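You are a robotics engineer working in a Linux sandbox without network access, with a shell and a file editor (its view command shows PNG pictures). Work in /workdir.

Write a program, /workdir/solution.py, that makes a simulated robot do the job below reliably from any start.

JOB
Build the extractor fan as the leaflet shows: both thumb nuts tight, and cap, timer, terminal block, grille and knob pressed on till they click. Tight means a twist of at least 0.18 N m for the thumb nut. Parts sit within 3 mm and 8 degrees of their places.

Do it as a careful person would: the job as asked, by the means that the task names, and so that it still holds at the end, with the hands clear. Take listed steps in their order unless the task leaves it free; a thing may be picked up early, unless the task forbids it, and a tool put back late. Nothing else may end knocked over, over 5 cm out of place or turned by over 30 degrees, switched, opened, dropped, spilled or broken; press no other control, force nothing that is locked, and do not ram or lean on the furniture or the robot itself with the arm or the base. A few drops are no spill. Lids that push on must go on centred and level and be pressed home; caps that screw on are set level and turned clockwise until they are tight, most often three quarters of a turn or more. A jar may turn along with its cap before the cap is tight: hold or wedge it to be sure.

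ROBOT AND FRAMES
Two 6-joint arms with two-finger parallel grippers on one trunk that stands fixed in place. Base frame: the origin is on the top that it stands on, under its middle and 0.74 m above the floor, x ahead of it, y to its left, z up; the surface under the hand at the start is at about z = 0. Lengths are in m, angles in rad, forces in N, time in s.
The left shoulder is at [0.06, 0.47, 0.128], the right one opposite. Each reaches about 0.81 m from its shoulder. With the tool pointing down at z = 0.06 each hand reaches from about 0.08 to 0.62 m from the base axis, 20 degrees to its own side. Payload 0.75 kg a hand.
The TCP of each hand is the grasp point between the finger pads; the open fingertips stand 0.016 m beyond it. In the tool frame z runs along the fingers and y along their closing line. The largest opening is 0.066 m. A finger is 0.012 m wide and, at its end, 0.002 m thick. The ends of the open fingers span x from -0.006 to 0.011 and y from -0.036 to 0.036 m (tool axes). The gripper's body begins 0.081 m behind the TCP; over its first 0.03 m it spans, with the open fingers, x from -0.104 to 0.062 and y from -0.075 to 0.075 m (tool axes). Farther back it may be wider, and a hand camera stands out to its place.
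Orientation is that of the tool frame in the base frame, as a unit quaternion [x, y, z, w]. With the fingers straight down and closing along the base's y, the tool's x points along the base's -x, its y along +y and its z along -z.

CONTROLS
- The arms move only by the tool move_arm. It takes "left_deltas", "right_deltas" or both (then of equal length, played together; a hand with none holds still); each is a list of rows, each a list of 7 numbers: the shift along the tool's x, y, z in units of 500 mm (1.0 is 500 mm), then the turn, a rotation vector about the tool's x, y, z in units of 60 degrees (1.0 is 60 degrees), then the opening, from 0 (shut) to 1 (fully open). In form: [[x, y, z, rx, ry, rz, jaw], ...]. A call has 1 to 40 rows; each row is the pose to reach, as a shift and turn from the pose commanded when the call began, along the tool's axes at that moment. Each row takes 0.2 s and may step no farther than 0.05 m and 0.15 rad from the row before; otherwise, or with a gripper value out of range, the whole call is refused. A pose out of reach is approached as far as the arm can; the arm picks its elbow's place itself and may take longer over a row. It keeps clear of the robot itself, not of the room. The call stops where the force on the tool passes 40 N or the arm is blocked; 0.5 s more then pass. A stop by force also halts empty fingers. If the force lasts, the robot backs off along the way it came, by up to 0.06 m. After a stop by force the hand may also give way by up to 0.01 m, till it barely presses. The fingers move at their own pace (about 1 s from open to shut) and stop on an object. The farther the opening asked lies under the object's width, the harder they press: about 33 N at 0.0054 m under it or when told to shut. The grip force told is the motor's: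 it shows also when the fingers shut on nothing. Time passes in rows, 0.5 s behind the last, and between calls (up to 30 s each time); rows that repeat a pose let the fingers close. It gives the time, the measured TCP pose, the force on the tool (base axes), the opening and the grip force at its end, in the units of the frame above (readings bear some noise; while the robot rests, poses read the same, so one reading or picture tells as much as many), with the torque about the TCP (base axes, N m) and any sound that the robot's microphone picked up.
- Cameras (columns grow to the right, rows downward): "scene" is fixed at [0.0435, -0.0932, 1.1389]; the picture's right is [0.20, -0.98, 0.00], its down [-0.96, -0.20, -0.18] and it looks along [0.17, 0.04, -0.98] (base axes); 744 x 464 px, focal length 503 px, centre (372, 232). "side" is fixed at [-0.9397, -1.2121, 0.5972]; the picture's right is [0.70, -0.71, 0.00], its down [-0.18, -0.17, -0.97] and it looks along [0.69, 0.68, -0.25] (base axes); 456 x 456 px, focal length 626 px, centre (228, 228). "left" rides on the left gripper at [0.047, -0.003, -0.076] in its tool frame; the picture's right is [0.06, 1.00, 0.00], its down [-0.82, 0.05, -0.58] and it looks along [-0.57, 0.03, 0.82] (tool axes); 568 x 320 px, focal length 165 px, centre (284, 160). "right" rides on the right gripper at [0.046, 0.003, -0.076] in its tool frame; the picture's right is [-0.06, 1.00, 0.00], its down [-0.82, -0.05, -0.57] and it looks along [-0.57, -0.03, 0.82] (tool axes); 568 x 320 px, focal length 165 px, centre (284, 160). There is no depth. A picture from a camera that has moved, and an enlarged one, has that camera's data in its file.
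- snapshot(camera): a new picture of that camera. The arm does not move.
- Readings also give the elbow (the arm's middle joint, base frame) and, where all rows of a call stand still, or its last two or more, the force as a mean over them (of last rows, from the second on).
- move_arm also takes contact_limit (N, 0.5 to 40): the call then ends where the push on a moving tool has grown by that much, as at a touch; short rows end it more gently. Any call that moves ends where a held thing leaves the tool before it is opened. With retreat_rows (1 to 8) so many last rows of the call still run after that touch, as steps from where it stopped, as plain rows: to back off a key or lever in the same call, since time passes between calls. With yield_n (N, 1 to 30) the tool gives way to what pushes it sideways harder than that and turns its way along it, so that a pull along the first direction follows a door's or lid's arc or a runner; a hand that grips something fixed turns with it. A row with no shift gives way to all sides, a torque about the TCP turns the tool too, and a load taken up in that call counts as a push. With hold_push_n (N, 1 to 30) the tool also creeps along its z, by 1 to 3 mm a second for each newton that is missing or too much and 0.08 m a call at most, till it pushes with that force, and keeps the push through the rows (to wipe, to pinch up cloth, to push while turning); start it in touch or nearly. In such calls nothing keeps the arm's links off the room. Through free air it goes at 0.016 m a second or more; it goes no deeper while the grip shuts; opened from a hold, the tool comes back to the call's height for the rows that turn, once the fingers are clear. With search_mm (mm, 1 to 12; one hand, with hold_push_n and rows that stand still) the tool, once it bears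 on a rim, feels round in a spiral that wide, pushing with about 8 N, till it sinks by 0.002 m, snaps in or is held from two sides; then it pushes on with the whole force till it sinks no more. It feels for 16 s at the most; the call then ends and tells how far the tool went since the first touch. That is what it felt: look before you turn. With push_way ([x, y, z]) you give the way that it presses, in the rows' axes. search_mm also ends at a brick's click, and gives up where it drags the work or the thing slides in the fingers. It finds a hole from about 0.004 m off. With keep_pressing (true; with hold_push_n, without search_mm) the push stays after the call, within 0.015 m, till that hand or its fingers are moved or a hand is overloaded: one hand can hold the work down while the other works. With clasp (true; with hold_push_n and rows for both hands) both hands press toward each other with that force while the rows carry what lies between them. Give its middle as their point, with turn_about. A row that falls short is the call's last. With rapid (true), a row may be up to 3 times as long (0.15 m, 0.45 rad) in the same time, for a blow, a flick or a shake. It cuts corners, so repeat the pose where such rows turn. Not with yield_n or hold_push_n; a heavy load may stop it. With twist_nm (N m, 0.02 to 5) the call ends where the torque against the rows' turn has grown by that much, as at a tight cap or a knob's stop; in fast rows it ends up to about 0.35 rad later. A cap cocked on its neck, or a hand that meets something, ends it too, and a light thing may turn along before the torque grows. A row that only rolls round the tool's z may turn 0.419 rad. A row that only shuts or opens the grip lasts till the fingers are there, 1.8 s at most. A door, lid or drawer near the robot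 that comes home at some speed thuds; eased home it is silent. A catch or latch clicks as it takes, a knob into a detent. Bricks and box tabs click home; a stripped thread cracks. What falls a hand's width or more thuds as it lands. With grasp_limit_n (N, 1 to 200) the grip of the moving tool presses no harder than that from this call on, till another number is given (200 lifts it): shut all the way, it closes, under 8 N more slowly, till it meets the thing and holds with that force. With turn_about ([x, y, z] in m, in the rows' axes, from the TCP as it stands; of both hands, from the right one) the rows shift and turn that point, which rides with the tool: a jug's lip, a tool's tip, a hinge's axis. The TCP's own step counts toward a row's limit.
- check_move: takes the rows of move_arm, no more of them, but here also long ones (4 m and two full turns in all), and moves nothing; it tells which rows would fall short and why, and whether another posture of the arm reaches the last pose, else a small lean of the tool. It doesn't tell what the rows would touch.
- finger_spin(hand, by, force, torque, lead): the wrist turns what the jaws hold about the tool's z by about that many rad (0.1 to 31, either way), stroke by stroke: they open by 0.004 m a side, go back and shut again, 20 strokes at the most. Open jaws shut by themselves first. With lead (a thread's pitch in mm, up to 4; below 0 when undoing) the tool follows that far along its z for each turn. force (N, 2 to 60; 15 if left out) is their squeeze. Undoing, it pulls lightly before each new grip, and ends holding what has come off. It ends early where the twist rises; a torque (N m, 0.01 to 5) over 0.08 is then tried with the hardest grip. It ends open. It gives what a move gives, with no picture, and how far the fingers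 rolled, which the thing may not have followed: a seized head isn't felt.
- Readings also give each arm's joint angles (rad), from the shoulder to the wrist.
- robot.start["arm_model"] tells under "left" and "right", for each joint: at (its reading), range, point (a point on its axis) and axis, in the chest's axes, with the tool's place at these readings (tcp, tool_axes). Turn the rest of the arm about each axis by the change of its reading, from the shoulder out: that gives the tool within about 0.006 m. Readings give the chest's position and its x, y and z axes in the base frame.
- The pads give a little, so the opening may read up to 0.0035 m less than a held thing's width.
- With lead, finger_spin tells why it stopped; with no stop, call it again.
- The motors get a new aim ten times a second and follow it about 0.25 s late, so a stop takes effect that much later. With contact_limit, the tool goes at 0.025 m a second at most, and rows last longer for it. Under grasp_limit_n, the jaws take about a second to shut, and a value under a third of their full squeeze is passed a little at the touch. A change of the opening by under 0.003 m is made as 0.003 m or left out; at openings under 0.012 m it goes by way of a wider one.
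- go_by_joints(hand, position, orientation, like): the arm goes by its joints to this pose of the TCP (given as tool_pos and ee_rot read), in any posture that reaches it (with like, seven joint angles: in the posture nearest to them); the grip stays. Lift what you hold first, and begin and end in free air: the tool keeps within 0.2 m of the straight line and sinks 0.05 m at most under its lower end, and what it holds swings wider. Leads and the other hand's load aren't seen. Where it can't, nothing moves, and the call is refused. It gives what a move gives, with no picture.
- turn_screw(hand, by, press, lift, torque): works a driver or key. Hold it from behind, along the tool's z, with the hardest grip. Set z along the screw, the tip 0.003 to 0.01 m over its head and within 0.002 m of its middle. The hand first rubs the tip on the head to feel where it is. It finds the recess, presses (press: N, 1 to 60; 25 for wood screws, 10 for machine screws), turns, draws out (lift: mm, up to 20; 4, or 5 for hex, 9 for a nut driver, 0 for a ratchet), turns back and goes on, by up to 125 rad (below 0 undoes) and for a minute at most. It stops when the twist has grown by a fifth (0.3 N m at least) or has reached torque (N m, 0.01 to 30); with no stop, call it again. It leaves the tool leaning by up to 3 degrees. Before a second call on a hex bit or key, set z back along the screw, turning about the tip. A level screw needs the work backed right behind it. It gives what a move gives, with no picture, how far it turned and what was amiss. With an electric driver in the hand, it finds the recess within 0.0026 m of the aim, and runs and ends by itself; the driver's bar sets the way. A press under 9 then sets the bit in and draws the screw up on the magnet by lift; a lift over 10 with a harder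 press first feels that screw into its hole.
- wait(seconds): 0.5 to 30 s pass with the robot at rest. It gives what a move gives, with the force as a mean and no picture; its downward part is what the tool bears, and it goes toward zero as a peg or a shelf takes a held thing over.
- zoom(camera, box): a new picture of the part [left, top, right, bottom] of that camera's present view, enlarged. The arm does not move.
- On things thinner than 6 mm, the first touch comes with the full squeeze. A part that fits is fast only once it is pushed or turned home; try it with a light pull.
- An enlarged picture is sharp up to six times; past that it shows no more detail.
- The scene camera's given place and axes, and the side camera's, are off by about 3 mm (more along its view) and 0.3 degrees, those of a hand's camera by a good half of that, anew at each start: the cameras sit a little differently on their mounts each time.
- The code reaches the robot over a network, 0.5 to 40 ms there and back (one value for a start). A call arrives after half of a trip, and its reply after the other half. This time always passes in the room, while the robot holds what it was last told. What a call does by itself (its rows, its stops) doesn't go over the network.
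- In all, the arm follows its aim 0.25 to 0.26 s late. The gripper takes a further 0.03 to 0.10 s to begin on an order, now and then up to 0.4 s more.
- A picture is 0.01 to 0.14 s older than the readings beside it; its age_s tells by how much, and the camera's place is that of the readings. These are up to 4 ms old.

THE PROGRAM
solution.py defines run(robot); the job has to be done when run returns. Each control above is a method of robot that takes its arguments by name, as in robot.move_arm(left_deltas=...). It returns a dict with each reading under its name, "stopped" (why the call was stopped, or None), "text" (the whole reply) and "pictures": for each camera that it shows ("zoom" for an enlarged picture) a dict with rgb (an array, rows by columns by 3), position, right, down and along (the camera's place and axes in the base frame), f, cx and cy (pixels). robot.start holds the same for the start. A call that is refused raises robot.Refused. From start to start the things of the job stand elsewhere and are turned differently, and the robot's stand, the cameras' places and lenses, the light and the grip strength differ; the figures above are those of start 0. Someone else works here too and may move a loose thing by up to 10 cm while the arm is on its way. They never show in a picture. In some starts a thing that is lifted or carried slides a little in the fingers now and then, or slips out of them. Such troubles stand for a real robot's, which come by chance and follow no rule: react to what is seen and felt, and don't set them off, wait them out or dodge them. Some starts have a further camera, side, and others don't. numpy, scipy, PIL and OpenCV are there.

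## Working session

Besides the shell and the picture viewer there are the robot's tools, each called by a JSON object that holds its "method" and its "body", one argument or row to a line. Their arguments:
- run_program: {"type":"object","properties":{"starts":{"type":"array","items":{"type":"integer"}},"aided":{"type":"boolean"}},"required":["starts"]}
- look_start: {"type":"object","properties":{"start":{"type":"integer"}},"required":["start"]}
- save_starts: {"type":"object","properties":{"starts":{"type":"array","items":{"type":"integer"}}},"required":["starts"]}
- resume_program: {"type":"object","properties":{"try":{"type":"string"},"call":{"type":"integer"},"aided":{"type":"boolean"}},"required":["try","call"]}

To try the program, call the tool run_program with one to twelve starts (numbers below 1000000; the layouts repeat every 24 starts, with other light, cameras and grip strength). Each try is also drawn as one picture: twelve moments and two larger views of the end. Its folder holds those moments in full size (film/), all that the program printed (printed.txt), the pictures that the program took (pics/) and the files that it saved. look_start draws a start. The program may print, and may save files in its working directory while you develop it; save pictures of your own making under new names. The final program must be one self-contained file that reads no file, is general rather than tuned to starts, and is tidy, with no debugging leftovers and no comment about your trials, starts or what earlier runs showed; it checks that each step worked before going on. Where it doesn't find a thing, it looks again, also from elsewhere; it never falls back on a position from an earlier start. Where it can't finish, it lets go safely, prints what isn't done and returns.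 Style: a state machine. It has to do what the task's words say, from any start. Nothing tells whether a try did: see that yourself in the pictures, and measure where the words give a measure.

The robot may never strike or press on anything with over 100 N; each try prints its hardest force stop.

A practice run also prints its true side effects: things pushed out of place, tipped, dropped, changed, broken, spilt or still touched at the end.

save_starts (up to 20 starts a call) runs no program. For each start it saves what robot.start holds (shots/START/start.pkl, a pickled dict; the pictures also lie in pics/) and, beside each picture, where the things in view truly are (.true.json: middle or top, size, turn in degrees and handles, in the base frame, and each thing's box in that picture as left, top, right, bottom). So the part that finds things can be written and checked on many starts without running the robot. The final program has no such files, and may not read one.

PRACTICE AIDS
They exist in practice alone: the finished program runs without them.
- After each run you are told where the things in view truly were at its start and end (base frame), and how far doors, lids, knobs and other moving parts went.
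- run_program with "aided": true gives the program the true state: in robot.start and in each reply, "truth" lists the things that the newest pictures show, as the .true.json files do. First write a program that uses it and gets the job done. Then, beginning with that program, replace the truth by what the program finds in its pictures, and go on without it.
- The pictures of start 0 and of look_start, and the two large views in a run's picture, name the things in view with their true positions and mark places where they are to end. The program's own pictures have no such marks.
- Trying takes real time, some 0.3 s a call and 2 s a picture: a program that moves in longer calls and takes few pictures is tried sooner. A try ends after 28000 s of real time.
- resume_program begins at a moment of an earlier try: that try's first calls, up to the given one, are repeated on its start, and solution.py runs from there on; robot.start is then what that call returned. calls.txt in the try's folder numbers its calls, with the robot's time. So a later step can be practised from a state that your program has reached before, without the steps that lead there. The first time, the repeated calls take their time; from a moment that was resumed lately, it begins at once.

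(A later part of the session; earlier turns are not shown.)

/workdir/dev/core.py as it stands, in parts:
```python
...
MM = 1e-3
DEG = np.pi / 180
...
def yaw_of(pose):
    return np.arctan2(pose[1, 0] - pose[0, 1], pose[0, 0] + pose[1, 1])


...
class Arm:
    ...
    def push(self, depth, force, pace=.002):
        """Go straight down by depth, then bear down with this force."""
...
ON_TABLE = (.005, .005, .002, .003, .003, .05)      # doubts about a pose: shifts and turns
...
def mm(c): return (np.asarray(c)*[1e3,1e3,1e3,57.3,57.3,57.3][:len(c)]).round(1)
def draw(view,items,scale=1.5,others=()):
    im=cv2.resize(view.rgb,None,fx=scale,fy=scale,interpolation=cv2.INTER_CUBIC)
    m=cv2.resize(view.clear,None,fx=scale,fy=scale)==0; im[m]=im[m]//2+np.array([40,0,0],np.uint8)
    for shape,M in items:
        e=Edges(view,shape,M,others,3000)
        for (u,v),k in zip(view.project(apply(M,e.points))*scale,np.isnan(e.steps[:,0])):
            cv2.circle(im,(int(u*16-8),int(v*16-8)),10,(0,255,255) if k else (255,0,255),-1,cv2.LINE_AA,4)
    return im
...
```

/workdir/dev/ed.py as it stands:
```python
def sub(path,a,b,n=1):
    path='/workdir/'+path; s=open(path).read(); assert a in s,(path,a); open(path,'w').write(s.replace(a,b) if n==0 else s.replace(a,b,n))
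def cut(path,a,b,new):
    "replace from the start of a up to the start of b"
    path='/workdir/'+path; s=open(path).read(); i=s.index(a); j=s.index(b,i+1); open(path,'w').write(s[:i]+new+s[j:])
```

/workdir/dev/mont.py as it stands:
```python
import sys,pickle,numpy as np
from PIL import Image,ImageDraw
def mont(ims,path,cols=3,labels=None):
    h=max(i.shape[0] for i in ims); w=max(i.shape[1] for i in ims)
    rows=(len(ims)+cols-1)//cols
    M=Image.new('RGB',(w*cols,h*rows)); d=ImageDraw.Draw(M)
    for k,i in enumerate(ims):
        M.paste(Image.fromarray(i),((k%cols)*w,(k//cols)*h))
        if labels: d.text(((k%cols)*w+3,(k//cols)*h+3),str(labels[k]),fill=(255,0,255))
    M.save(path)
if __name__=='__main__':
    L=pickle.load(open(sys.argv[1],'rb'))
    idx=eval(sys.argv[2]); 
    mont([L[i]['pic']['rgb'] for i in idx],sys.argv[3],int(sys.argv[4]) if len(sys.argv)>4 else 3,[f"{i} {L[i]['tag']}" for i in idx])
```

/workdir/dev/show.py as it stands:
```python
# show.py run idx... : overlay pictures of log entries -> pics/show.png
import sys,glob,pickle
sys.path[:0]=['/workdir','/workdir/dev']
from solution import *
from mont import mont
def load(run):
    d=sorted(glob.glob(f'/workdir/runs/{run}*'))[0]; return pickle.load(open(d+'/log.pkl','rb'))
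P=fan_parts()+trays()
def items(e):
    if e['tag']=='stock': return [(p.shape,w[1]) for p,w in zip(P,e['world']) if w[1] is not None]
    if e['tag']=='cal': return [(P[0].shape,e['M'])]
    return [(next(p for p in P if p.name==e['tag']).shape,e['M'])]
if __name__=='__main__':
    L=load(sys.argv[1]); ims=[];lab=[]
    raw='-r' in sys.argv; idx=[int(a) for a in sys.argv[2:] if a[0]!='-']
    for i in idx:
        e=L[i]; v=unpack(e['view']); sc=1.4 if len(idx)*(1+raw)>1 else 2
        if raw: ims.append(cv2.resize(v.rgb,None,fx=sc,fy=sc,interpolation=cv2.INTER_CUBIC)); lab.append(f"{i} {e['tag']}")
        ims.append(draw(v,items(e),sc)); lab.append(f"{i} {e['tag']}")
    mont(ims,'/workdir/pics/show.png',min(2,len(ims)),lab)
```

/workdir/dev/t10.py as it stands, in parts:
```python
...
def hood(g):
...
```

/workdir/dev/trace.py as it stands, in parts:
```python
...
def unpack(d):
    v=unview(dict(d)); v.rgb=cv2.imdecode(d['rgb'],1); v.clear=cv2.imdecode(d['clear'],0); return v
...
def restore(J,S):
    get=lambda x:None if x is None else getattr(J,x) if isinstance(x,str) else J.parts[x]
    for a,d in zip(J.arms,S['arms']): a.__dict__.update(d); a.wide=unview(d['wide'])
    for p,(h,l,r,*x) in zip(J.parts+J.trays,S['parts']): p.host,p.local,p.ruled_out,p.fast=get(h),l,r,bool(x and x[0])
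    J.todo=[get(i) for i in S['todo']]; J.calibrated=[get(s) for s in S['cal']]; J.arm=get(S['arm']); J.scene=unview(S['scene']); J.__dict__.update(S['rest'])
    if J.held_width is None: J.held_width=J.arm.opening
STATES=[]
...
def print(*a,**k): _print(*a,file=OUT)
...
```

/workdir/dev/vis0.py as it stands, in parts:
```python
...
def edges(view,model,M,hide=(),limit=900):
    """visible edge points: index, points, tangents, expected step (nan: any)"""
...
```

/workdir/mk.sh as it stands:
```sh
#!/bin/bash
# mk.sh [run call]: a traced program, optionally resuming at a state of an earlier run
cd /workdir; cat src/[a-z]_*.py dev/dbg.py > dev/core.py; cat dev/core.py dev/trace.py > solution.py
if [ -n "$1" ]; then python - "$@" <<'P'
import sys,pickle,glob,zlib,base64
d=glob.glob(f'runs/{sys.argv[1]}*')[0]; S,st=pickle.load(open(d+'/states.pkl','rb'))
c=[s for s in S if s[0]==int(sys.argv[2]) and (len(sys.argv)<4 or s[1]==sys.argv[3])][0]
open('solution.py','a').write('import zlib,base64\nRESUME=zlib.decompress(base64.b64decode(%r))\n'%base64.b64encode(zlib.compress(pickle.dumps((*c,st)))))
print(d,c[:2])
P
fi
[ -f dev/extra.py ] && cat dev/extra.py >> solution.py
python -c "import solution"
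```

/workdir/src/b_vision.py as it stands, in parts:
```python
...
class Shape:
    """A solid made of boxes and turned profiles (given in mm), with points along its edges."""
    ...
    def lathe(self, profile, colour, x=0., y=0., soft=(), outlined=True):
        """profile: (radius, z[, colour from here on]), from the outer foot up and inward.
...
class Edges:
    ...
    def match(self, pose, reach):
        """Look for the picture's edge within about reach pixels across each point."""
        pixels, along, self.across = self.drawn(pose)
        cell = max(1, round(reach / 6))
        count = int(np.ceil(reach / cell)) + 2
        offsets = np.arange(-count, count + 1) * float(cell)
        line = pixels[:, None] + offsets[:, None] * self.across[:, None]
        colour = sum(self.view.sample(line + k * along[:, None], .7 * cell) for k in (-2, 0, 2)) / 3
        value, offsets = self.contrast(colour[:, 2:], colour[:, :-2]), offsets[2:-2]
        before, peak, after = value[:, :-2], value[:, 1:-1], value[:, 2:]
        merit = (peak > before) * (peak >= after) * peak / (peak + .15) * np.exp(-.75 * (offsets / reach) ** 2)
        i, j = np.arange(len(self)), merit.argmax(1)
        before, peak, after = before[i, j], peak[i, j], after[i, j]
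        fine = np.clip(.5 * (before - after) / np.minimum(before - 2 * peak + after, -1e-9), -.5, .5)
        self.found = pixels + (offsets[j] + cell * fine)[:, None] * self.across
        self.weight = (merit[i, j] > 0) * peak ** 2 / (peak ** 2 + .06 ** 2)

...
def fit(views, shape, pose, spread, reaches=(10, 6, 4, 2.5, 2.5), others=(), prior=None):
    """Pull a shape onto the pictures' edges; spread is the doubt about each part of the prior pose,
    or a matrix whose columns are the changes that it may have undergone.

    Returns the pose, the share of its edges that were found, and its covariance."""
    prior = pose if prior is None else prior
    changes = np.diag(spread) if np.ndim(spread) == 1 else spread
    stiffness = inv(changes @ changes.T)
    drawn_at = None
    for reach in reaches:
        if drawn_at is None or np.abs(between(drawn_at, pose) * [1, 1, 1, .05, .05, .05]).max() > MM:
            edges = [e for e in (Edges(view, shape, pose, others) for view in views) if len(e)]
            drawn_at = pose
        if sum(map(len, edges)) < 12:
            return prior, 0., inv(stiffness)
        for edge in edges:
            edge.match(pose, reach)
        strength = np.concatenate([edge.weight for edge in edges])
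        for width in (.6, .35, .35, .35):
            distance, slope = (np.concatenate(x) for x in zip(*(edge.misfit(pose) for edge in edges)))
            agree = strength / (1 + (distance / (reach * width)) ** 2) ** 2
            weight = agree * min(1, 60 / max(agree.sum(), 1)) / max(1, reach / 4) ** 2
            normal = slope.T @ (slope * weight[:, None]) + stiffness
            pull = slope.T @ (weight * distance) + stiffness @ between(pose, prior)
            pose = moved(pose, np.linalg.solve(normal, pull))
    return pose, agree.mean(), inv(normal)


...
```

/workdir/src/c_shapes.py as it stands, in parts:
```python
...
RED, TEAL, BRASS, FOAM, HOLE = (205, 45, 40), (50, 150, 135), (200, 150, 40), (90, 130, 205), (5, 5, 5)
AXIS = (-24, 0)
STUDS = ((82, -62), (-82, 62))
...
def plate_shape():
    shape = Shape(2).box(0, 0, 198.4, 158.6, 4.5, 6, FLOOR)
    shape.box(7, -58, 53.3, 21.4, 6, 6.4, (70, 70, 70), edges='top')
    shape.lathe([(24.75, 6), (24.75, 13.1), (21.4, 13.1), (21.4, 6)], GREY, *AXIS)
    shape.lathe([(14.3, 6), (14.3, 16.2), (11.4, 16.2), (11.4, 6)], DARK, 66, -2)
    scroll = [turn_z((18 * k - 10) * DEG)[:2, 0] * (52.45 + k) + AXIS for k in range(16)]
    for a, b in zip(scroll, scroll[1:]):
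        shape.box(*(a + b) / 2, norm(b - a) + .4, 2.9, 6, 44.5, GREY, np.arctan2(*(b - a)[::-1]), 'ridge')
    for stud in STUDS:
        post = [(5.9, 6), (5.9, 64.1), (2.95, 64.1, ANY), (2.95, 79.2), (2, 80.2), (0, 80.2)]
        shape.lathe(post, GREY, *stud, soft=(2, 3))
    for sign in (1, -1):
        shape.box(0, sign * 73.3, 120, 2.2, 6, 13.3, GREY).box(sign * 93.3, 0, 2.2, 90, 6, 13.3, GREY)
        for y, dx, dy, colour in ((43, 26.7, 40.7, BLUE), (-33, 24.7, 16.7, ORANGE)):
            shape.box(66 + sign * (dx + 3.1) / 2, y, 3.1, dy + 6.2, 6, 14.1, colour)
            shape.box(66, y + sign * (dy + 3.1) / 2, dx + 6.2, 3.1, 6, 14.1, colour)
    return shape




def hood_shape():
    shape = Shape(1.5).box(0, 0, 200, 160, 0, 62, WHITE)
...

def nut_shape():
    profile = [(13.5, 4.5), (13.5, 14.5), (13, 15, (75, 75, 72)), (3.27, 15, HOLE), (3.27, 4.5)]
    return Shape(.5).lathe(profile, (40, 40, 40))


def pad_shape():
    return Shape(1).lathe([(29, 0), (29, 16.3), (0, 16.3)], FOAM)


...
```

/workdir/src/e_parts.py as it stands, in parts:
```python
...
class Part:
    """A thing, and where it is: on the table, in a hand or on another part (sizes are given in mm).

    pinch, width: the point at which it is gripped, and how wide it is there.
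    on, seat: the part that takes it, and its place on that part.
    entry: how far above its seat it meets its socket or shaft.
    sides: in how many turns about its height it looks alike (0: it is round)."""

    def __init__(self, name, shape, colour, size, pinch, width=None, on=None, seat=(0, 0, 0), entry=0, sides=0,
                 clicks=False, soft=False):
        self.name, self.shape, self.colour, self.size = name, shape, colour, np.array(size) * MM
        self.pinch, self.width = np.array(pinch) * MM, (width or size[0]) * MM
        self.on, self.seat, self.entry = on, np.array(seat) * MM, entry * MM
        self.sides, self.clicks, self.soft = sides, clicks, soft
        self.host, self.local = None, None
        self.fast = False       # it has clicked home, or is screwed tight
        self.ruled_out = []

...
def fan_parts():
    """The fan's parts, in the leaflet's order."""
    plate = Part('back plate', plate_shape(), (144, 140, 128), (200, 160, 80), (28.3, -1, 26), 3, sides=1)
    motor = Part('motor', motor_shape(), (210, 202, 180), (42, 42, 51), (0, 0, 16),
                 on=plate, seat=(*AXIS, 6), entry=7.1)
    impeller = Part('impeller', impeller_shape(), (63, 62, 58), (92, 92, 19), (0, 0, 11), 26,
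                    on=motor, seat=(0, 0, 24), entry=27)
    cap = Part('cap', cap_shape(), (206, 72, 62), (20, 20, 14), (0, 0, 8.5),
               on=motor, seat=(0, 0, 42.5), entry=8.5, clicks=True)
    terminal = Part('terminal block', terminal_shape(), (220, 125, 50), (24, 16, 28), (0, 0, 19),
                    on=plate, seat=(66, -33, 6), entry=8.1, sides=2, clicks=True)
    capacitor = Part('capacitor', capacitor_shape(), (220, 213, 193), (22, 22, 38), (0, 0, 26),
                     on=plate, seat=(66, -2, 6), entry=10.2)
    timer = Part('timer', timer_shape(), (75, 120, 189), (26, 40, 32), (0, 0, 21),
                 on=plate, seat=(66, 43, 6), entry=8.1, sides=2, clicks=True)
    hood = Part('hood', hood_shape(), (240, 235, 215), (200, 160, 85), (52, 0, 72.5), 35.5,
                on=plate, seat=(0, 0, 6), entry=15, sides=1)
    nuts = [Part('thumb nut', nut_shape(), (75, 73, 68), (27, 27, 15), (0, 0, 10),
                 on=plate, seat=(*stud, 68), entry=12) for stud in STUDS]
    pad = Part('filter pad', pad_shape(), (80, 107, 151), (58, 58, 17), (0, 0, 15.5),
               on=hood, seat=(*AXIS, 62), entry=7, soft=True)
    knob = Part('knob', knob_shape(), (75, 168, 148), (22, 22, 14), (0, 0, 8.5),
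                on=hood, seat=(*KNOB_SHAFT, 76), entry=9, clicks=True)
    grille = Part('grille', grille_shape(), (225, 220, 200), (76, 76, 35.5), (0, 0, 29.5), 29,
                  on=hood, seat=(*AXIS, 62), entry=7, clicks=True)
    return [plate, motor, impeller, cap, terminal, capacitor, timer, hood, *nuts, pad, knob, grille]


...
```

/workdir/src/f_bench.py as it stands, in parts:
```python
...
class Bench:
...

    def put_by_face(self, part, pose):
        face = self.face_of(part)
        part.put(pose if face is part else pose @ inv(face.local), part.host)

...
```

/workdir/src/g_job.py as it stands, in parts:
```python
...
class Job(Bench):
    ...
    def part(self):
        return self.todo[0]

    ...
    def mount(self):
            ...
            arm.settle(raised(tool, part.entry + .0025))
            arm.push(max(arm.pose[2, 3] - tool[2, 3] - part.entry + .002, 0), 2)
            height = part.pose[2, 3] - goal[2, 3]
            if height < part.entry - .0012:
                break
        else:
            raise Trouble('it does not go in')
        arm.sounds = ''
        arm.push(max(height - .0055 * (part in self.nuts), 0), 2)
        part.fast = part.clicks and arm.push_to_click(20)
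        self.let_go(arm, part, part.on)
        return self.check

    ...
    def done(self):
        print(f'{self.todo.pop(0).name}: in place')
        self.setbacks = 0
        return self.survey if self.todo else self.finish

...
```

{"method": "resume_program", "body": {
  "try": "024_start0",
  "call": 906,
  "aided": true
}}

```text
start 0: the program ran to its end; ended at 1729 s after 59 calls; force stops 0; side effects: none; picture: runs/026_start0/film.png
truly, at the start (base frame, m): fan back plate middle [0.322, 0.075, 0.04], turned 5.0 degrees; fan motor middle [0.426, 0.293, 0.03], turned 31.0 degrees; impeller middle [0.403, 0.413, 0.014], turned -90.0 degrees; capacitor middle [0.168, 0.257, 0.019], turned 132.0 degrees; fan hood middle [0.396, -0.184, 0.047], turned -95.0 degrees; filter pad middle [0.249, -0.237, 0.013], turned -95.0 degrees; spinner cap middle [0.33, 0.251, 0.011], turned 60.0 degrees; timer module middle [0.315, 0.317, 0.017], turned -70.0 degrees; terminal block middle [0.258, 0.25, 0.012], turned -20.0 degrees; thumb nut middle [0.15, -0.171, 0.008], turned 99.0 degrees; thumb nut middle [0.224, -0.176, 0.012], turned -31.0 degrees; round grille middle [0.279, 0.421, 0.022], turned -90.0 degrees; timer knob middle [0.196, 0.423, 0.007], turned 125.0 degrees; purple face cloth middle [0.347, -0.433, 0.018], its own corners [[0.353, -0.424, 0.003], [0.462, -0.379, 0.003], [0.301, -0.505, 0.003], [0.203, -0.389, 0.004]], 34% lying open; bathroom cleaner spray middle [0.437, -0.722, 0.25], turned -8.0 degrees; green parts tray middle [0.345, 0.355, 0.006], turned -90.0 degrees
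truly, at the end (base frame, m): fan back plate middle [0.287, 0.098, 0.04], turned -174.0 degrees; fan hood middle [0.287, 0.097, 0.047], turned -174.0 degrees; filter pad middle [0.312, 0.1, 0.075], turned 176.0 degrees; thumb nut middle [0.199, 0.151, 0.076], turned -59.0 degrees; thumb nut middle [0.376, 0.045, 0.074], turned -102.0 degrees; round grille middle [0.279, 0.421, 0.022], turned -90.0 degrees; timer knob middle [0.196, 0.423, 0.007], turned 125.0 degrees; purple face cloth middle [0.347, -0.433, 0.018], its own corners [[0.353, -0.424, 0.003], [0.462, -0.379, 0.003], [0.301, -0.505, 0.003], [0.203, -0.389, 0.004]], 34% lying open; green parts tray middle [0.345, 0.355, 0.006], turned -90.0 degrees; bathroom cleaner spray middle [0.437, -0.722, 0.25], turned -8.0 degrees; sanitiser spray middle [0.308, -0.731, 0.25], turned -5.0 degrees; glass cleaner spray middle [0.178, -0.74, 0.25], turned -6.0 degrees; blue parts tray middle [0.346, -0.18, 0.006], turned -95.0 degrees; glass cleaner trigger middle [0.144, -0.736, 0.342], turned to -0.0 degrees (shut 0.0, open 20.0)
truly, parts that move: glass cleaner trigger turns from 0 (shut) to 20 (open) degrees: -0 at the start, -0 to -0 on the way, -0 at the end; brown carton back wall turns from 90 (shut) to 0 (open) degrees: 178 at the start, 178 to 178 on the way, 178 at the end
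filter pad: it sits badly in the fingers
filter pad: it does not sit right
filter pad: it is not where it was seen
filter pad: it is not in sight
filter pad: it is not in sight
filter pad: it is not in sight
filter pad: it is not in sight
Not done: filter pad, knob, grille
 left: ['filter pad', 'knob', 'grille']
```

```bash
cd /workdir && cut -c1-200 runs/026_start0/trace.txt | head -120
```

```text
[906] pick filter pad t=1639
    see 0 filter pad 0.37 0.37 [ 0.7  0.3 -2.2 -0.  -0.  -0. ]
    settle 3 [-0.3 -0.9 -0.4  0.1 -0.1 -0.1]
    grip 0.0512 2.9
    load 1 filter pad 0.49 (0.49) [ 3.   1.  -0.  -0.6 -0.   1. ]
[914] mount filter pad t=1650
filter pad: it sits badly in the fingers
[914] recover filter pad t=1650
    load 2 filter pad 0.51 (0.51) [ 0.4  0.  -0.4 -1.  -0.   1.8]
    settle 3 [-1.1 -0.3  0.1 -0.3  0.3  0.1]
    push 2.2 1.5 [ 0.6  0.5 -2.6  0.1 -0.2  0.1] [ -50.7 -344.1  -65.6] [1.0, -0.1, 7.1]
[925] survey filter pad t=1665
    stock 3 []
[927] inspect filter pad t=1669
    rec 4 filter pad 0.39 [ 2.7 -1.9  8.2] tilt 0
[929] plan filter pad t=1673
[929] pick filter pad t=1673
    see 5 filter pad 0.38 0.38 [-0.3 -0.5 -1.4 -0.  -0.  -0. ]
    settle 4 [-0.5 -0.2 -0.2  0.2  0.1  0.2]
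    grip 0.0523 3.2
    load 6 filter pad 0.51 (0.52) [ 2.4  1.  -1.  -0.7 -0.   1.2]
[938] mount filter pad t=1686
    load 7 filter pad 0.89 (0.96) [ 0.6 -0.8  0.5 -0.2 -4.8  0.4]
    see 8 hood 0.33 0.33 [ 0.3  0.1  2.6  0.  -0.   0.2]
    see 9 hood 0.30 0.29 [ 1.7 -0.1 -0.9 -0.  -0.  -0. ]
    load 10 filter pad 0.89 (0.89) [-0.1  0.1 -0.5 -0.4 -0.   0.6]
    settle 3 [ 0.2 -0.3 -1.8 -0.4  0.4 -0.4]
    push 2.7 2 [-0.3  0.  -4.4  0.2 -0.   0.3] [-0.2 -0.3  3.3] [-4.3, -4.4, 2.3]
    push 3.3 2 [-1.2  0.  -4.7 -0.1 -0.1  0.2] [-1.4 -0.3 -1.4] [0.9, 2.4, 4.1]
[953] check filter pad t=1712
    see 11 hood 0.12 0.26 [12.1 -9.2  1.3  0.   0.   4.8]
    see 12 filter pad 0.83 [ 1.  -0.2 -1.1 -0.9 -2.6  0. ]
filter pad: it does not sit right
[955] recover filter pad t=1712
[955] survey filter pad t=1712
    stock 13 []
[958] inspect filter pad t=1719
    rec 14 filter pad 0.00 [0.  0.  8.5] tilt 0
filter pad: it is not where it was seen
[960] recover filter pad t=1723
[960] survey filter pad t=1723
    stock 15 [('filter pad', None)]
filter pad: it is not in sight
[962] recover filter pad t=1728
[962] survey filter pad t=1728
    stock 16 [('filter pad', None)]
filter pad: it is not in sight
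[963] recover filter pad t=1728
[963] survey filter pad t=1728
    stock 17 [('filter pad', None)]
filter pad: it is not in sight
[964] recover filter pad t=1728
[964] survey filter pad t=1728
    stock 18 [('filter pad', None)]
filter pad: it is not in sight
[965] give_up filter pad t=1728
[965] finish filter pad t=1728
Not done: filter pad, knob, grille
```

```bash
cd /workdir && python dev/show.py 026 8 9 10 11 12 7; cut -c1-250 runs/026_start0/calls.txt | sed -n '944,956p'
```

```text
944 1696.2 s snapshot
945 1696.3 s zoom
946 1697.9 s move_arm
947 1699.9 s move_arm
948 1700.8 s move_arm
949 1702.2 s move_arm
950 1703.5 s move_arm
951 1704.5 s move_arm
952 1710.2 s move_arm
953 1712.2 s move_arm
954 1712.2 s zoom
955 1712.5 s zoom
956 1717.5 s move_arm
```

View /workdir/pics/show.png

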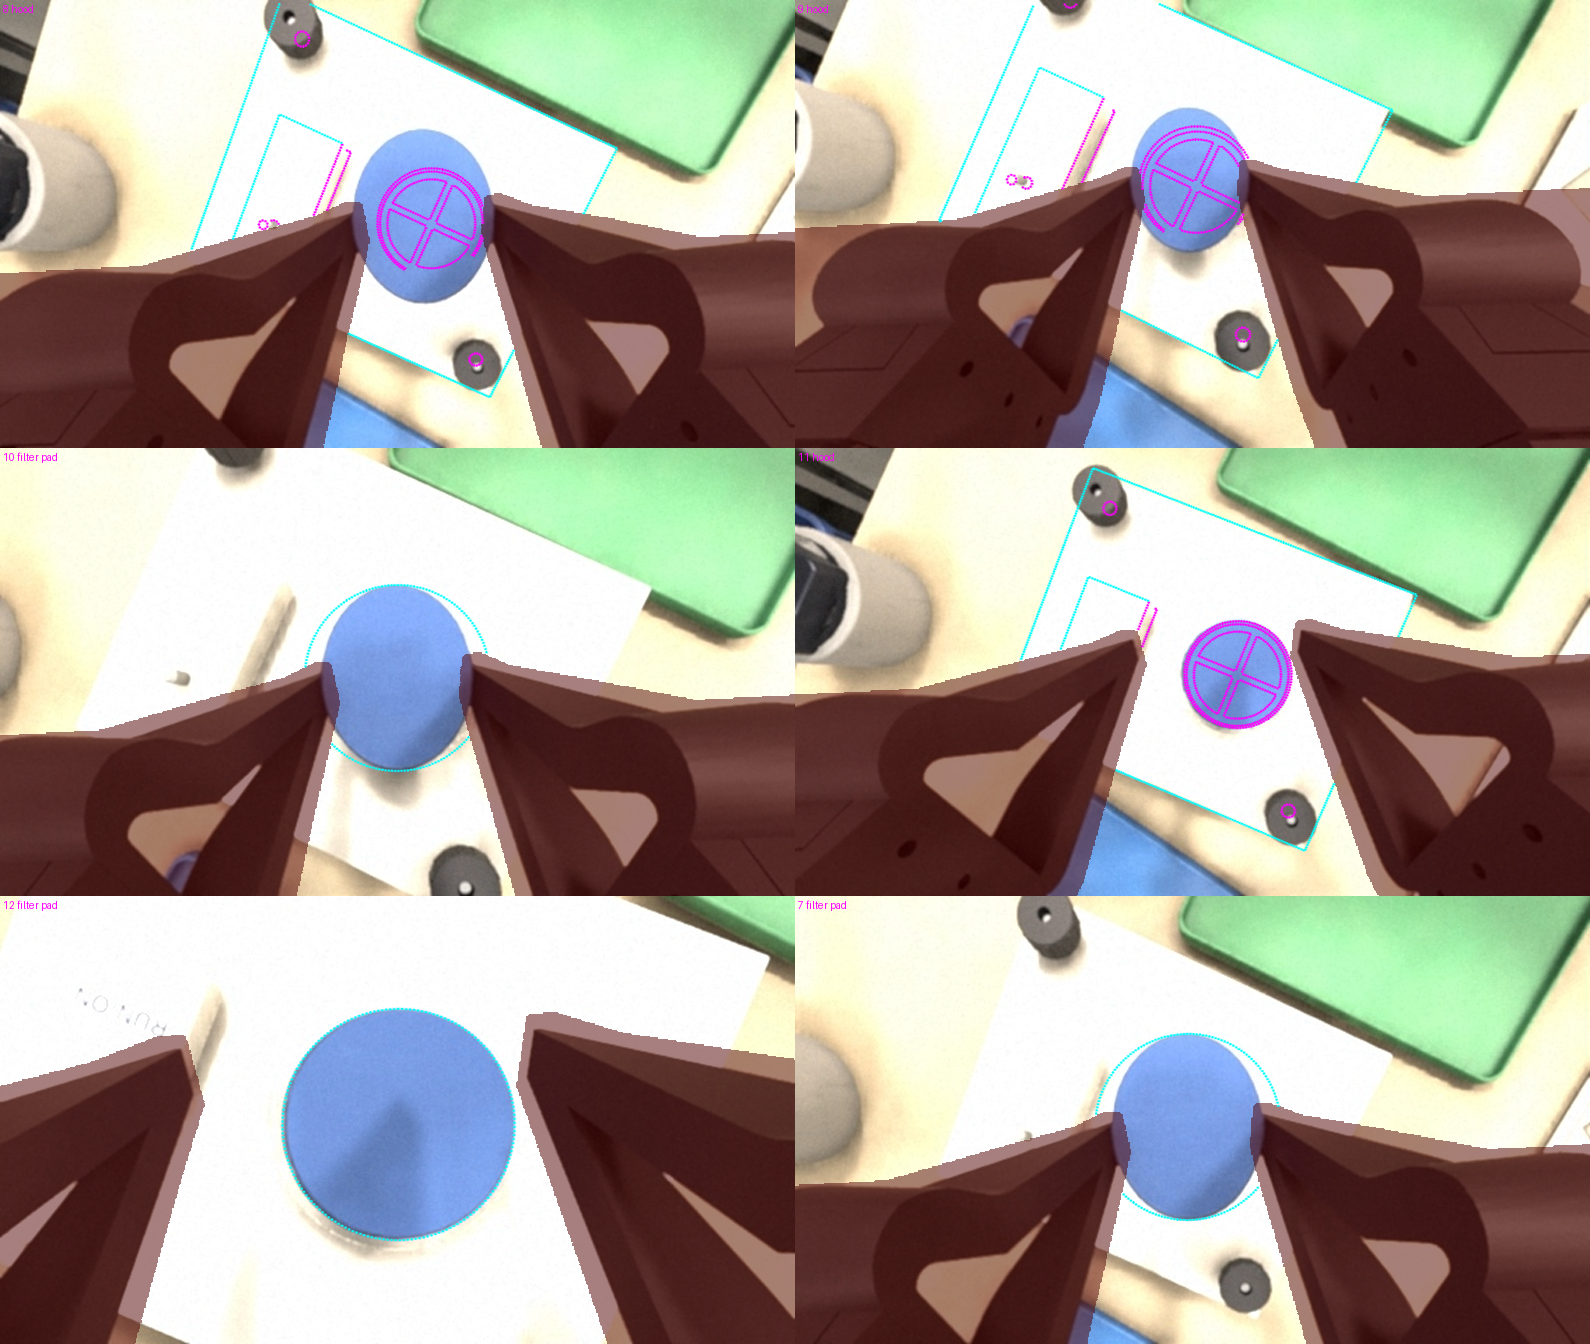

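```bash
cd /workdir && python - <<'P'
import json,glob
for f in ['shots/0/pics/000_scene.true.json']:
    try: d=json.load(open(f))
    except Exception as e: print(e, glob.glob('shots/0/**',recursive=True)); raise
    for t in (d if isinstance(d,list) else d.get('things',d)):
        print({k:v for k,v in t.items() if k!='box'})
P
```

```text
{'name': 'fan back plate', 'centre': [0.322, 0.075, 0.04], 'size': [0.2, 0.16, 0.08], 'yaw': 5.0, 'tilt': 0, 'foot_top_z': [0.0, 0.08]}
{'name': 'fan motor', 'centre': [0.426, 0.293, 0.03], 'size': [0.042, 0.042, 0.051], 'yaw': 31.0, 'tilt': 0, 'foot_top_z': [0.004, 0.055]}
{'name': 'impeller', 'centre': [0.403, 0.413, 0.014], 'size': [0.092, 0.092, 0.019], 'yaw': -90.0, 'tilt': 0, 'foot_top_z': [0.004, 0.023]}
{'name': 'capacitor', 'centre': [0.168, 0.257, 0.019], 'size': [0.022, 0.022, 0.038], 'yaw': 132.0, 'tilt': 0, 'foot_top_z': [0.0, 0.038]}
{'name': 'fan hood', 'centre': [0.396, -0.184, 0.047], 'size': [0.2, 0.16, 0.085], 'yaw': -95.0, 'tilt': 0, 'foot_top_z': [0.004, 0.089]}
{'name': 'filter pad', 'centre': [0.249, -0.237, 0.013], 'size': [0.058, 0.058, 0.017], 'yaw': -95.0, 'tilt': 0, 'foot_top_z': [0.004, 0.021]}
{'name': 'spinner cap', 'centre': [0.33, 0.251, 0.011], 'size': [0.02, 0.02, 0.014], 'yaw': 60.0, 'tilt': 0, 'foot_top_z': [0.004, 0.018]}
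{'name': 'timer module', 'centre': [0.315, 0.317, 0.017], 'size': [0.026, 0.04, 0.032], 'yaw': -70.0, 'tilt': 90, 'foot_top_z': [0.004, 0.03]}
{'name': 'terminal block', 'centre': [0.258, 0.25, 0.012], 'size': [0.024, 0.016, 0.028], 'yaw': -20.0, 'tilt': 90, 'foot_top_z': [0.004, 0.02]}
{'name': 'thumb nut', 'centre': [0.15, -0.171, 0.008], 'size': [0.026, 0.026, 0.015], 'yaw': 99.0, 'tilt': 0, 'foot_top_z': [0.0, 0.015]}
{'name': 'thumb nut', 'centre': [0.224, -0.176, 0.012], 'size': [0.026, 0.026, 0.015], 'yaw': -31.0, 'tilt': 0, 'foot_top_z': [0.004, 0.019]}
{'name': 'round grille', 'centre': [0.279, 0.421, 0.022], 'size': [0.075, 0.075, 0.035], 'yaw': -90.0, 'tilt': 0, 'foot_top_z': [0.004, 0.039]}
{'name': 'timer knob', 'centre': [0.196, 0.423, 0.007], 'size': [0.022, 0.022, 0.014], 'yaw': 125.0, 'tilt': 0, 'foot_top_z': [0.0, 0.014]}
{'name': 'purple face cloth', 'centre': [0.347, -0.433, 0.018], 'corners': [[0.436, -0.49, 0.003], [0.462, -0.379, 0.003], [0.203, -0.389, 0.004], [0.259, -0.503, 0.006]], 'top_z': 0.05, 'own_corners': [[0.353, -0.424, 0.003], [0.462, -0.379, 0.003], [0.301, -0.505, 0.003], [0.203, -0.389, 0.004]], 'lies_open': 0.34}
{'name': 'bathroom cleaner spray', 'centre': [0.437, -0.722, 0.25], 'size': [0.094, 0.06, 0.28], 'yaw': -8.0, 'tilt': 0, 'foot_top_z': [0.11, 0.39]}
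{'name': 'green parts tray', 'centre': [0.345, 0.355, 0.006], 'size': [0.25, 0.25, 0.012], 'yaw': -90.0, 'tilt': 0, 'foot_top_z': [0.0, 0.012]}
```

```bash
cd /workdir && python - <<'P'
import sys; sys.path[:0]=['/workdir/dev']
from ed import *
sub('src/c_shapes.py',"[(29, 0), (29, 16.3), (0, 16.3)], FOAM)","[(28.6, 0), (28.6, 16.4), (0, 16.4)], FOAM)")
sub('src/c_shapes.py',"    return shape\n\n\n\n\ndef hood","    return shape\n\n\ndef hood")
cut('src/c_shapes.py','def nut_shape','def pad_shape','''def add_nut(shape, x=0., y=0., z=0.):
    profile = [(13.5, 4.5), (13.5, 14.5), (13, 15, (75, 75, 72)), (3.27, 15, HOLE), (3.27, 4.5)]
    return shape.lathe([(radius, z + height, *colour) for radius, height, *colour in profile], (40, 40, 40), x, y)


''')
sub('src/e_parts.py',"nut_shape()","add_nut(Shape(.5))")
sub('src/e_parts.py',"seat=(*stud, 68), entry=12)","seat=(*stud, 68), entry=12, short=5.5)")
sub('src/e_parts.py',"seat=(*AXIS, 62), entry=7, soft=True)","seat=(*AXIS, 60.5), entry=8.5, short=5, soft=True)")
sub('src/e_parts.py',"""seat=(0, 0, 0), entry=0, sides=0,
                 clicks""","""seat=(0, 0, 0), entry=0, short=0,
                 sides=0, clicks""")
sub('src/e_parts.py',"self.on, self.seat, self.entry = on, np.array(seat) * MM, entry * MM","self.on, self.seat, self.entry, self.short = on, np.array(seat) * MM, entry * MM, short * MM")
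sub('src/e_parts.py',"    sides: in how","    short: how far above its seat the fingers let it go.\n    sides: in how")
sub('src/g_job.py',"""        arm.push(max(height - .0055 * (part in self.nuts), 0), 2)
""","""        if height > part.short or not part.soft:
            arm.push(max(height - part.short, 0), 2)
""")
sub('src/b_vision.py',"""        self.weight = (merit""","""        self.washed_out = colour.min((1, 2)) > 240
        self.weight = (merit""")
sub('src/b_vision.py',"    return pose, agree.mean(), inv(normal)","    return pose, agree.sum() / sum(len(edge) - .7 * edge.washed_out.sum() for edge in edges), inv(normal)")
P
./mk.sh; python - <<'P'
import sys; sys.path[:0]=['/workdir','/workdir/dev']
from show import *
import builtins; print=builtins.print
L=load('026')
H=hood_shape(); H2=hood_shape()
for s in STUDS: add_nut(H2,*s,62)
ims=[]
for i in (8,9,11):
    e=L[i]; v=unpack(e['view'])
    W={j:w for j,w in enumerate(e['world'])}
    pad=[(P[10].shape,W[10][1])]; nuts=[(P[j].shape,W[j][1]) for j in (8,9)]
    for sh,o in ((H,pad+nuts),(H2,pad)):
        r=fit([v],sh,e['M'],ON_TABLE,others=o); print(i,'%.2f'%r[1],mm(r[0][:3,3]),'%.1f'%(yaw_of(r[0])/DEG),mm(np.sqrt(np.diag(r[2]))))
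    ims.append(draw(v,[(H2,r[0])],1.4,pad))
print([mm(W[j][1][:3,3]) for j in (7,8,9)])
mont(ims,'pics/show.png',2)
P
```

```text
8 0.37 [277.9 105.8   8.1] -178.9 [0.3 0.2 0.2 0.2 0.2 0.2]
8 0.35 [277.5 106.3   7.5] -179.2 [0.2 0.2 0.2 0.2 0.1 0.1]
9 0.38 [279.6 105.5   7.1] -178.9 [0.3 0.2 0.2 0.2 0.2 0.2]
9 0.35 [277.5 105.9   6.9] -179.1 [0.2 0.2 0.2 0.1 0.1 0.1]
11 0.42 [291.3  96.1   7.9] -173.8 [0.3 0.1 0.2 0.2 0.2 0.2]
11 0.36 [290.9  96.2   7.4] -174.1 [0.2 0.2 0.2 0.1 0.1 0.1]
[array([291.7,  96.4,   8.4]), array([204.4, 150.3,  70.6]), array([379.7,  43.6,  70.2])]
```

View /workdir/pics/show.png

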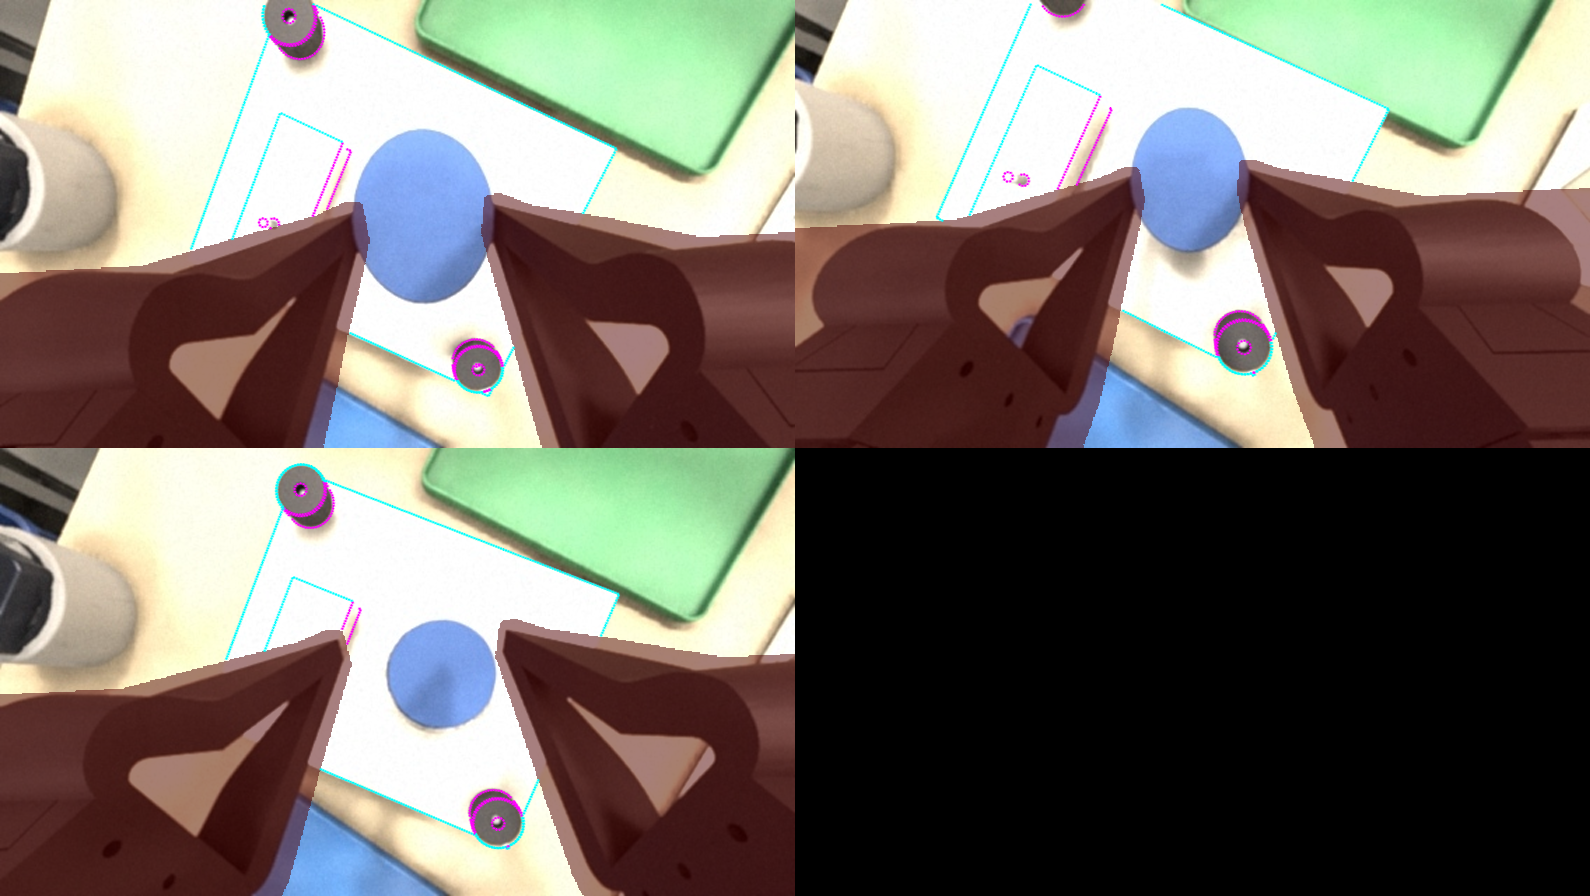

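```bash
cd /workdir && python - <<'P'
import sys; sys.path[:0]=['/workdir/dev']
from ed import *
sub('src/g_job.py','''        print(f'{self.todo.pop(0).name}: in place')
''','''        part = self.todo.pop(0)
        print(f'{part.name}: in place')
        if part in self.nuts:
            self.merge_into_hood(part)
''')
sub('src/f_bench.py','''    def put_by_face(''','''    def merge_into_hood(self, nut):
        """From now on see a tight nut as a mark of the hood: it shows better than the hood's white edges."""
        add_nut(self.hood.shape, *(nut.seat - self.hood.seat) / MM)
        nut.local = None

    def put_by_face(''')
sub('dev/trace.py','''    if J.held_width is None''','''    for n in J.nuts:
        if n not in J.todo: J.merge_into_hood(n)
    if J.held_width is None''')
P
./mk.sh 024 906 pick
```

```text
runs/024_start0 (906, 'pick')
```

{"method": "resume_program", "body": {
  "try": "024_start0",
  "call": 906,
  "aided": true
}}

```text
start 0: the program ran to its end; ended at 1888 s after 169 calls; force stops 0; side effects: none; picture: runs/027_start0/film.png
truly, at the start (base frame, m): fan back plate middle [0.322, 0.075, 0.04], turned 5.0 degrees; fan motor middle [0.426, 0.293, 0.03], turned 31.0 degrees; impeller middle [0.403, 0.413, 0.014], turned -90.0 degrees; capacitor middle [0.168, 0.257, 0.019], turned 132.0 degrees; fan hood middle [0.396, -0.184, 0.047], turned -95.0 degrees; filter pad middle [0.249, -0.237, 0.013], turned -95.0 degrees; spinner cap middle [0.33, 0.251, 0.011], turned 60.0 degrees; timer module middle [0.315, 0.317, 0.017], turned -70.0 degrees; terminal block middle [0.258, 0.25, 0.012], turned -20.0 degrees; thumb nut middle [0.15, -0.171, 0.008], turned 99.0 degrees; thumb nut middle [0.224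, -0.176, 0.012], turned -31.0 degrees; round grille middle [0.279, 0.421, 0.022], turned -90.0 degrees; timer knob middle [0.196, 0.423, 0.007], turned 125.0 degrees; purple face cloth middle [0.347, -0.433, 0.018], its own corners [[0.353, -0.424, 0.003], [0.462, -0.379, 0.003], [0.301, -0.505, 0.003], [0.203, -0.389, 0.004]], 34% lying open; bathroom cleaner spray middle [0.437, -0.722, 0.25], turned -8.0 degrees; green parts tray middle [0.345, 0.355, 0.006], turned -90.0 degrees
truly, at the end (base frame, m): fan back plate middle [0.274, 0.108, 0.04], turned -179.0 degrees; fan hood middle [0.274, 0.108, 0.047], turned -179.0 degrees; filter pad middle [0.298, 0.108, 0.075], turned -39.0 degrees; thumb nut middle [0.191, 0.169, 0.076], turned -64.0 degrees; thumb nut middle [0.357, 0.047, 0.074], turned -108.0 degrees; round grille middle [0.298, 0.108, 0.085], turned -136.0 degrees; timer knob middle [0.222, 0.071, 0.089], turned 81.0 degrees; purple face cloth middle [0.347, -0.433, 0.018], its own corners [[0.353, -0.424, 0.003], [0.462, -0.379, 0.003], [0.301, -0.505, 0.003], [0.203, -0.389, 0.004]], 34% lying open; green parts tray middle [0.345, 0.355, 0.006], turned -90.0 degrees; bathroom cleaner spray middle [0.437, -0.722, 0.25], turned -8.0 degrees; sanitiser spray middle [0.308, -0.731, 0.25], turned -5.0 degrees; glass cleaner spray middle [0.178, -0.74, 0.25], turned -6.0 degrees; blue parts tray middle [0.346, -0.18, 0.006], turned -95.0 degrees; glass cleaner trigger middle [0.144, -0.736, 0.342], turned to -0.0 degrees (shut 0.0, open 20.0)
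truly, parts that move: glass cleaner trigger turns from 0 (shut) to 20 (open) degrees: -0 at the start, -0 to -0 on the way, -0 at the end; brown carton back bottom flap turns from 90 (shut) to 0 (open) degrees: 0 at the start, 0 to 0 on the way, 0 at the end; brown carton right bottom flap turns from 90 (shut) to 0 (open) degrees: -0 at the start, -0 to -0 on the way, -0 at the end; brown carton back wall turns from 90 (shut) to 0 (open) degrees: 178 at the start, 178 to 178 on the way, 178 at the end
filter pad: it sits badly in the fingers
filter pad: it sits badly in the fingers
 left: []
```

```bash
cd /workdir && cut -c1-200 runs/027_start0/trace.txt | head -120
```

```text
[906] pick filter pad t=1639
    see 0 filter pad 0.35 0.35 [ 0.7  0.4 -0.4 -0.  -0.  -0. ]
    settle 3 [ 0.4  0.1 -0.9  0.1  0.1  0.2]
    grip 0.051 6.1
    load 1 filter pad 0.52 (0.51) [ 2.6 -0.1  0.2 -0.7 -0.   1.3]
[914] mount filter pad t=1651
filter pad: it sits badly in the fingers
[914] recover filter pad t=1651
    load 2 filter pad 0.46 (0.54) [ 0.4  0.1 -0.6 -0.8 -8.4  1.4]
    settle 3 [-0.5 -0.9  0.6 -0.1  0.  -0. ]
    push 2.6 1.5 [-0.   0.3 -3.8 -0.   0.1  0. ] [ -50.7 -344.7  -63.1] [0.0, -0.7, 6.9]
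[925] survey filter pad t=1666
    stock 3 [('thumb nut', None), ('thumb nut', None)]
[927] inspect filter pad t=1670
    rec 4 filter pad 0.43 [-0.1 -0.3  8.2] tilt 0
[929] plan filter pad t=1675
[929] pick filter pad t=1675
    see 5 filter pad 0.46 [-0.3 -0.5  1.4  0.  -0.1 -0. ]
    settle 3 [-0.4 -0.1 -0.1  0.3  0.1  0.2]
    grip 0.0508 2.3
    load 6 filter pad 0.59 (0.63) [ 0.3  0.  -0.   0.  -0.   0. ]
[937] relay filter pad t=1687
    load 7 filter pad 0.56 (0.56) [-0.4  0.2  0.2 -0.   0.  -1. ]
    load 8 filter pad 0.66 (0.63) [ 0.6 -0.5 -0.3  0.  -0.  -0.1]
    settle 3 [-1.   0.9  1.1  0.2  0.3  0. ]
    push 3.1 1.5 [ 0.2  0.9 -2.2  0.2 -0.1 -0.1]  [-0.3, 0.1, 7.4]
[948] inspect filter pad t=1702
    rec 9 filter pad 0.63 [0.  1.3 8.9] tilt 0
[950] plan filter pad t=1705
[950] pick filter pad t=1705
    see 10 filter pad 0.86 [-0.6  0.4  1.5 -0.1 -0.   0. ]
    settle 4 [ 0.1  0.1 -2.4 -0.2  0.1 -0.1]
    grip 0.0517 2.6
    load 11 filter pad 0.68 (0.77) [ 2.8 -1.  -0.5  0.   1.   0.6]
[962] mount filter pad t=1729
filter pad: it sits badly in the fingers
[962] recover filter pad t=1729
    load 12 filter pad 0.76 (0.78) [-0.3  0.3 -0.3  0.   0.1  0.6]
    settle 3 [ 0.3  1.1 -1.5  0.1 -0.2  0.4]
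    push 0.5 1.5 [-0.2  0.1 -0.2  0.  -0.2 -0. ] [-143.  -141.1  -63.7] [0.9, -3.9, 3.4]
[973] survey filter pad t=1744
    stock 13 [('thumb nut', None), ('thumb nut', None)]
[976] inspect filter pad t=1750
    rec 14 filter pad 0.57 [ 0.6 -1.1  9.1] tilt 0
[979] plan filter pad t=1757
[979] pick filter pad t=1757
    see 15 filter pad 0.85 [-0.6  0.8  1.4 -0.1 -0.  -0. ]
    settle 4 [-0.4 -0.5  0.5 -0.2  0.1 -0.4]
    grip 0.0504 7.5
    load 16 filter pad 0.59 (0.76) [ 1.1 -0.8 -1.1  0.   1.9  0.3]
[991] mount filter pad t=1780
    load 17 filter pad 0.66 (0.56) [-0.4  0.1 -0.1  0.  -0.1  0.2]
    see 18 hood 0.58 [-0.3  0.1 -0.   0.  -0.   0. ]
    see 19 hood 0.56 [-0.2 -0.1  0.2  0.  -0.   0. ]
    load 20 filter pad 0.73 (0.74) [0.1 0.1 0.4 0.  0.1 0.3]
    settle 4 [ 0.2  0.2 -1.6  0.1 -0.1  0. ]
    push 2.9 2 [-0.4  0.8 -2.9 -0.1 -0.1 -0.2] [-0.2  1.   6.5] [-0.5, -0.5, 3.2]
    push 1.5 2 [-0.5  0.4 -3.1  0.2  0.2  0.4] [-0.7  1.5  3.4] [-1.7, 0.8, 4.0]
[1006] check filter pad t=1797
    see 21 hood 0.59 [ 0.3 -0.2 -0.   0.  -0.  -0. ]
    see 22 filter pad 0.89 [ 0.6 -0.6 -0.8 -0.4 -0.1 -0.1]
filter pad: in place
[1008] survey knob t=1797
    stock 23 [('thumb nut', None), ('thumb nut', None)]
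[1010] inspect knob t=1801
    rec 24 knob 0.73 [0.8 1.2 7.5] tilt 0
[1012] plan knob t=1804
[1012] pick knob t=1804
    see 25 knob 0.70 [ 0.2  0.1  0.  -0.  -0.  -0. ]
    settle 3 [ 0.5 -0.8 -0.1 -0.2 -0.2 -0.5]
    grip 0.0209 33.0
    load 26 knob 0.42 (0.46) [ 0.   0.3 -0.  -0.1 -0.2 -0. ]
[1020] mount knob t=1815
    load 27 knob 0.36 (0.44) [-0.8 -0.3  1.  -0.  11.2  0. ]
    see 28 hood 0.73 [-0.2  0.4  0.3  0.  -0.1 -0. ]
    see 29 hood 0.65 [-0.1  0.4 -0.1 -0.1  0.1  0. ]
    load 30 knob 0.45 (0.46) [ 0.2  0.1 -0.5 -0.  -0.   0. ]
    settle 3 [ 0.1 -0.2 -0.6  0.4  0.   0.1]
    push 3.9 2 [ 0.2  0.7 -5.9 -0.2  0.3 -0.2] [0.2 0.6 5. ] [-0.2, -0.8, 3.7]
    push 5.0 2 [-0.2 -0.4 -2.5 -0.4 -0.  -0.1] [0.  0.1 2.4] [1.0, -2.2, 9.6]
    push 0.0 4 [-0.  -0.  -0.2  0.  -0.2  0. ] [0.  0.1 2.2] [0.8, -3.3, 13.9]
    push 0.0 4 [ 0.1  0.  -0.3  0.  -0.  -0.2] [0.2 0.2 1.9] [2.8, -7.3, 17.9]
    push 0.0 4 [ 0.2  0.1 -0.3  0.  -0.   0. ] [0.4 0.3 1.6] [2.6, -9.9, 19.4]
    ! 1035 ['heard: snap']
    push 0.0 4 [-0.2 -0.1 -1.8  0.3  0.2 -0. ] [ 0.1  0.2 -0.2] [0.3, -2.1, 16.9]
[1038] check knob t=1839
    see 31 hood 0.68 [-0.2  0.4 -0.3 -0.  -0.  -0.3]
    see 32 knob 0.56 [ 0.5 -0.4  1.2 -0.2 -0.4 -0. ]
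knob: in place
[1040] survey grille t=1839
    stock 33 [('thumb nut', None), ('thumb nut', None)]
[1042] inspect grille t=1844
    rec 34 grille 0.78 [ 0.4 -0.6 18.6] tilt 0
[1044] plan grille t=1847
[1044] pick grille t=1847
    see 35 grille 0.72 [-0.2 -0.1  0.1 -0.   0.  -0. ]
    settle 3 [ 0.6 -0.6 -1.2 -0.1  0.1 -0.1]
    grip 0.0263 32.7
    load 36 grille 0.74 (0.74) [-0.1 -0.4  0.3 -0.  -0.   0. ]
[1052] mount grille t=1858
    load 37 grille 0.50 (0.51) [ 0.1  0.1 -0.   0.  -0.1 -0. ]
    see 38 hood 0.55 [ 0.1 -0.2  0.1  0.1 -0.   0. ]
    see 39 hood 0.56 [-0.  -0.2  0.1  0.1  0.   0.1]
    load 40 grille 0.62 (0.63) [ 0.2 -0.2  0.  -0.  -0.1 -0. ]
    settle 5 [ 1.  -0.4  0.6 -0.1 -0.2 -0.1]
    push 5.1 2 [-0.5  0.8 -8.7  0.2  0.1  0.3] [0.5 0.5 1.4] [-1.6, 1.9, 2.8]
    push 1.4 2 [ 0.1 -0.1 -0.2  0.  -0.   0. ] [0.6 0.4 1.2] [2.9, -3.4, 11.9]
    push 0.0 4 [-0.1  0.1  0.  -0.3  0.  -0.2] [0.5 0.4 1.2] [-2.8, 2.9, 10.2]
    push 0.0 4 [-0.   0.1 -0.1 -0.1 -0.1  0.1] [0.5 0.4 1.1] [3.3, -5.3, 19.2]
    push 0.0 4 [-0.   0.   0.  -0.1 -0.1 -0.2] [0.6 0.4 1.1] [-1.0, 0.6, 19.8]
    ! 1069 ['heard: snap']
    push 0.0 4 [-0.4 -0.  -0.4  0.2  0.   0.3] [0.2 0.5 0.7] [-1.7, -0.1, 24.7]
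[1072] check grille t=1883
    see 41 hood 0.57 [ 0.1  0.2 -0.3  0.   0.   0. ]
    see 42 grille 0.62 [-0.2 -0.3  0.2 -0.   0.4 -0.2]
grille: in place
[1074] finish  t=1883
```

```bash
cd /workdir && python dev/show.py 027 26 27 30 -r
```

```text
(no output)
```

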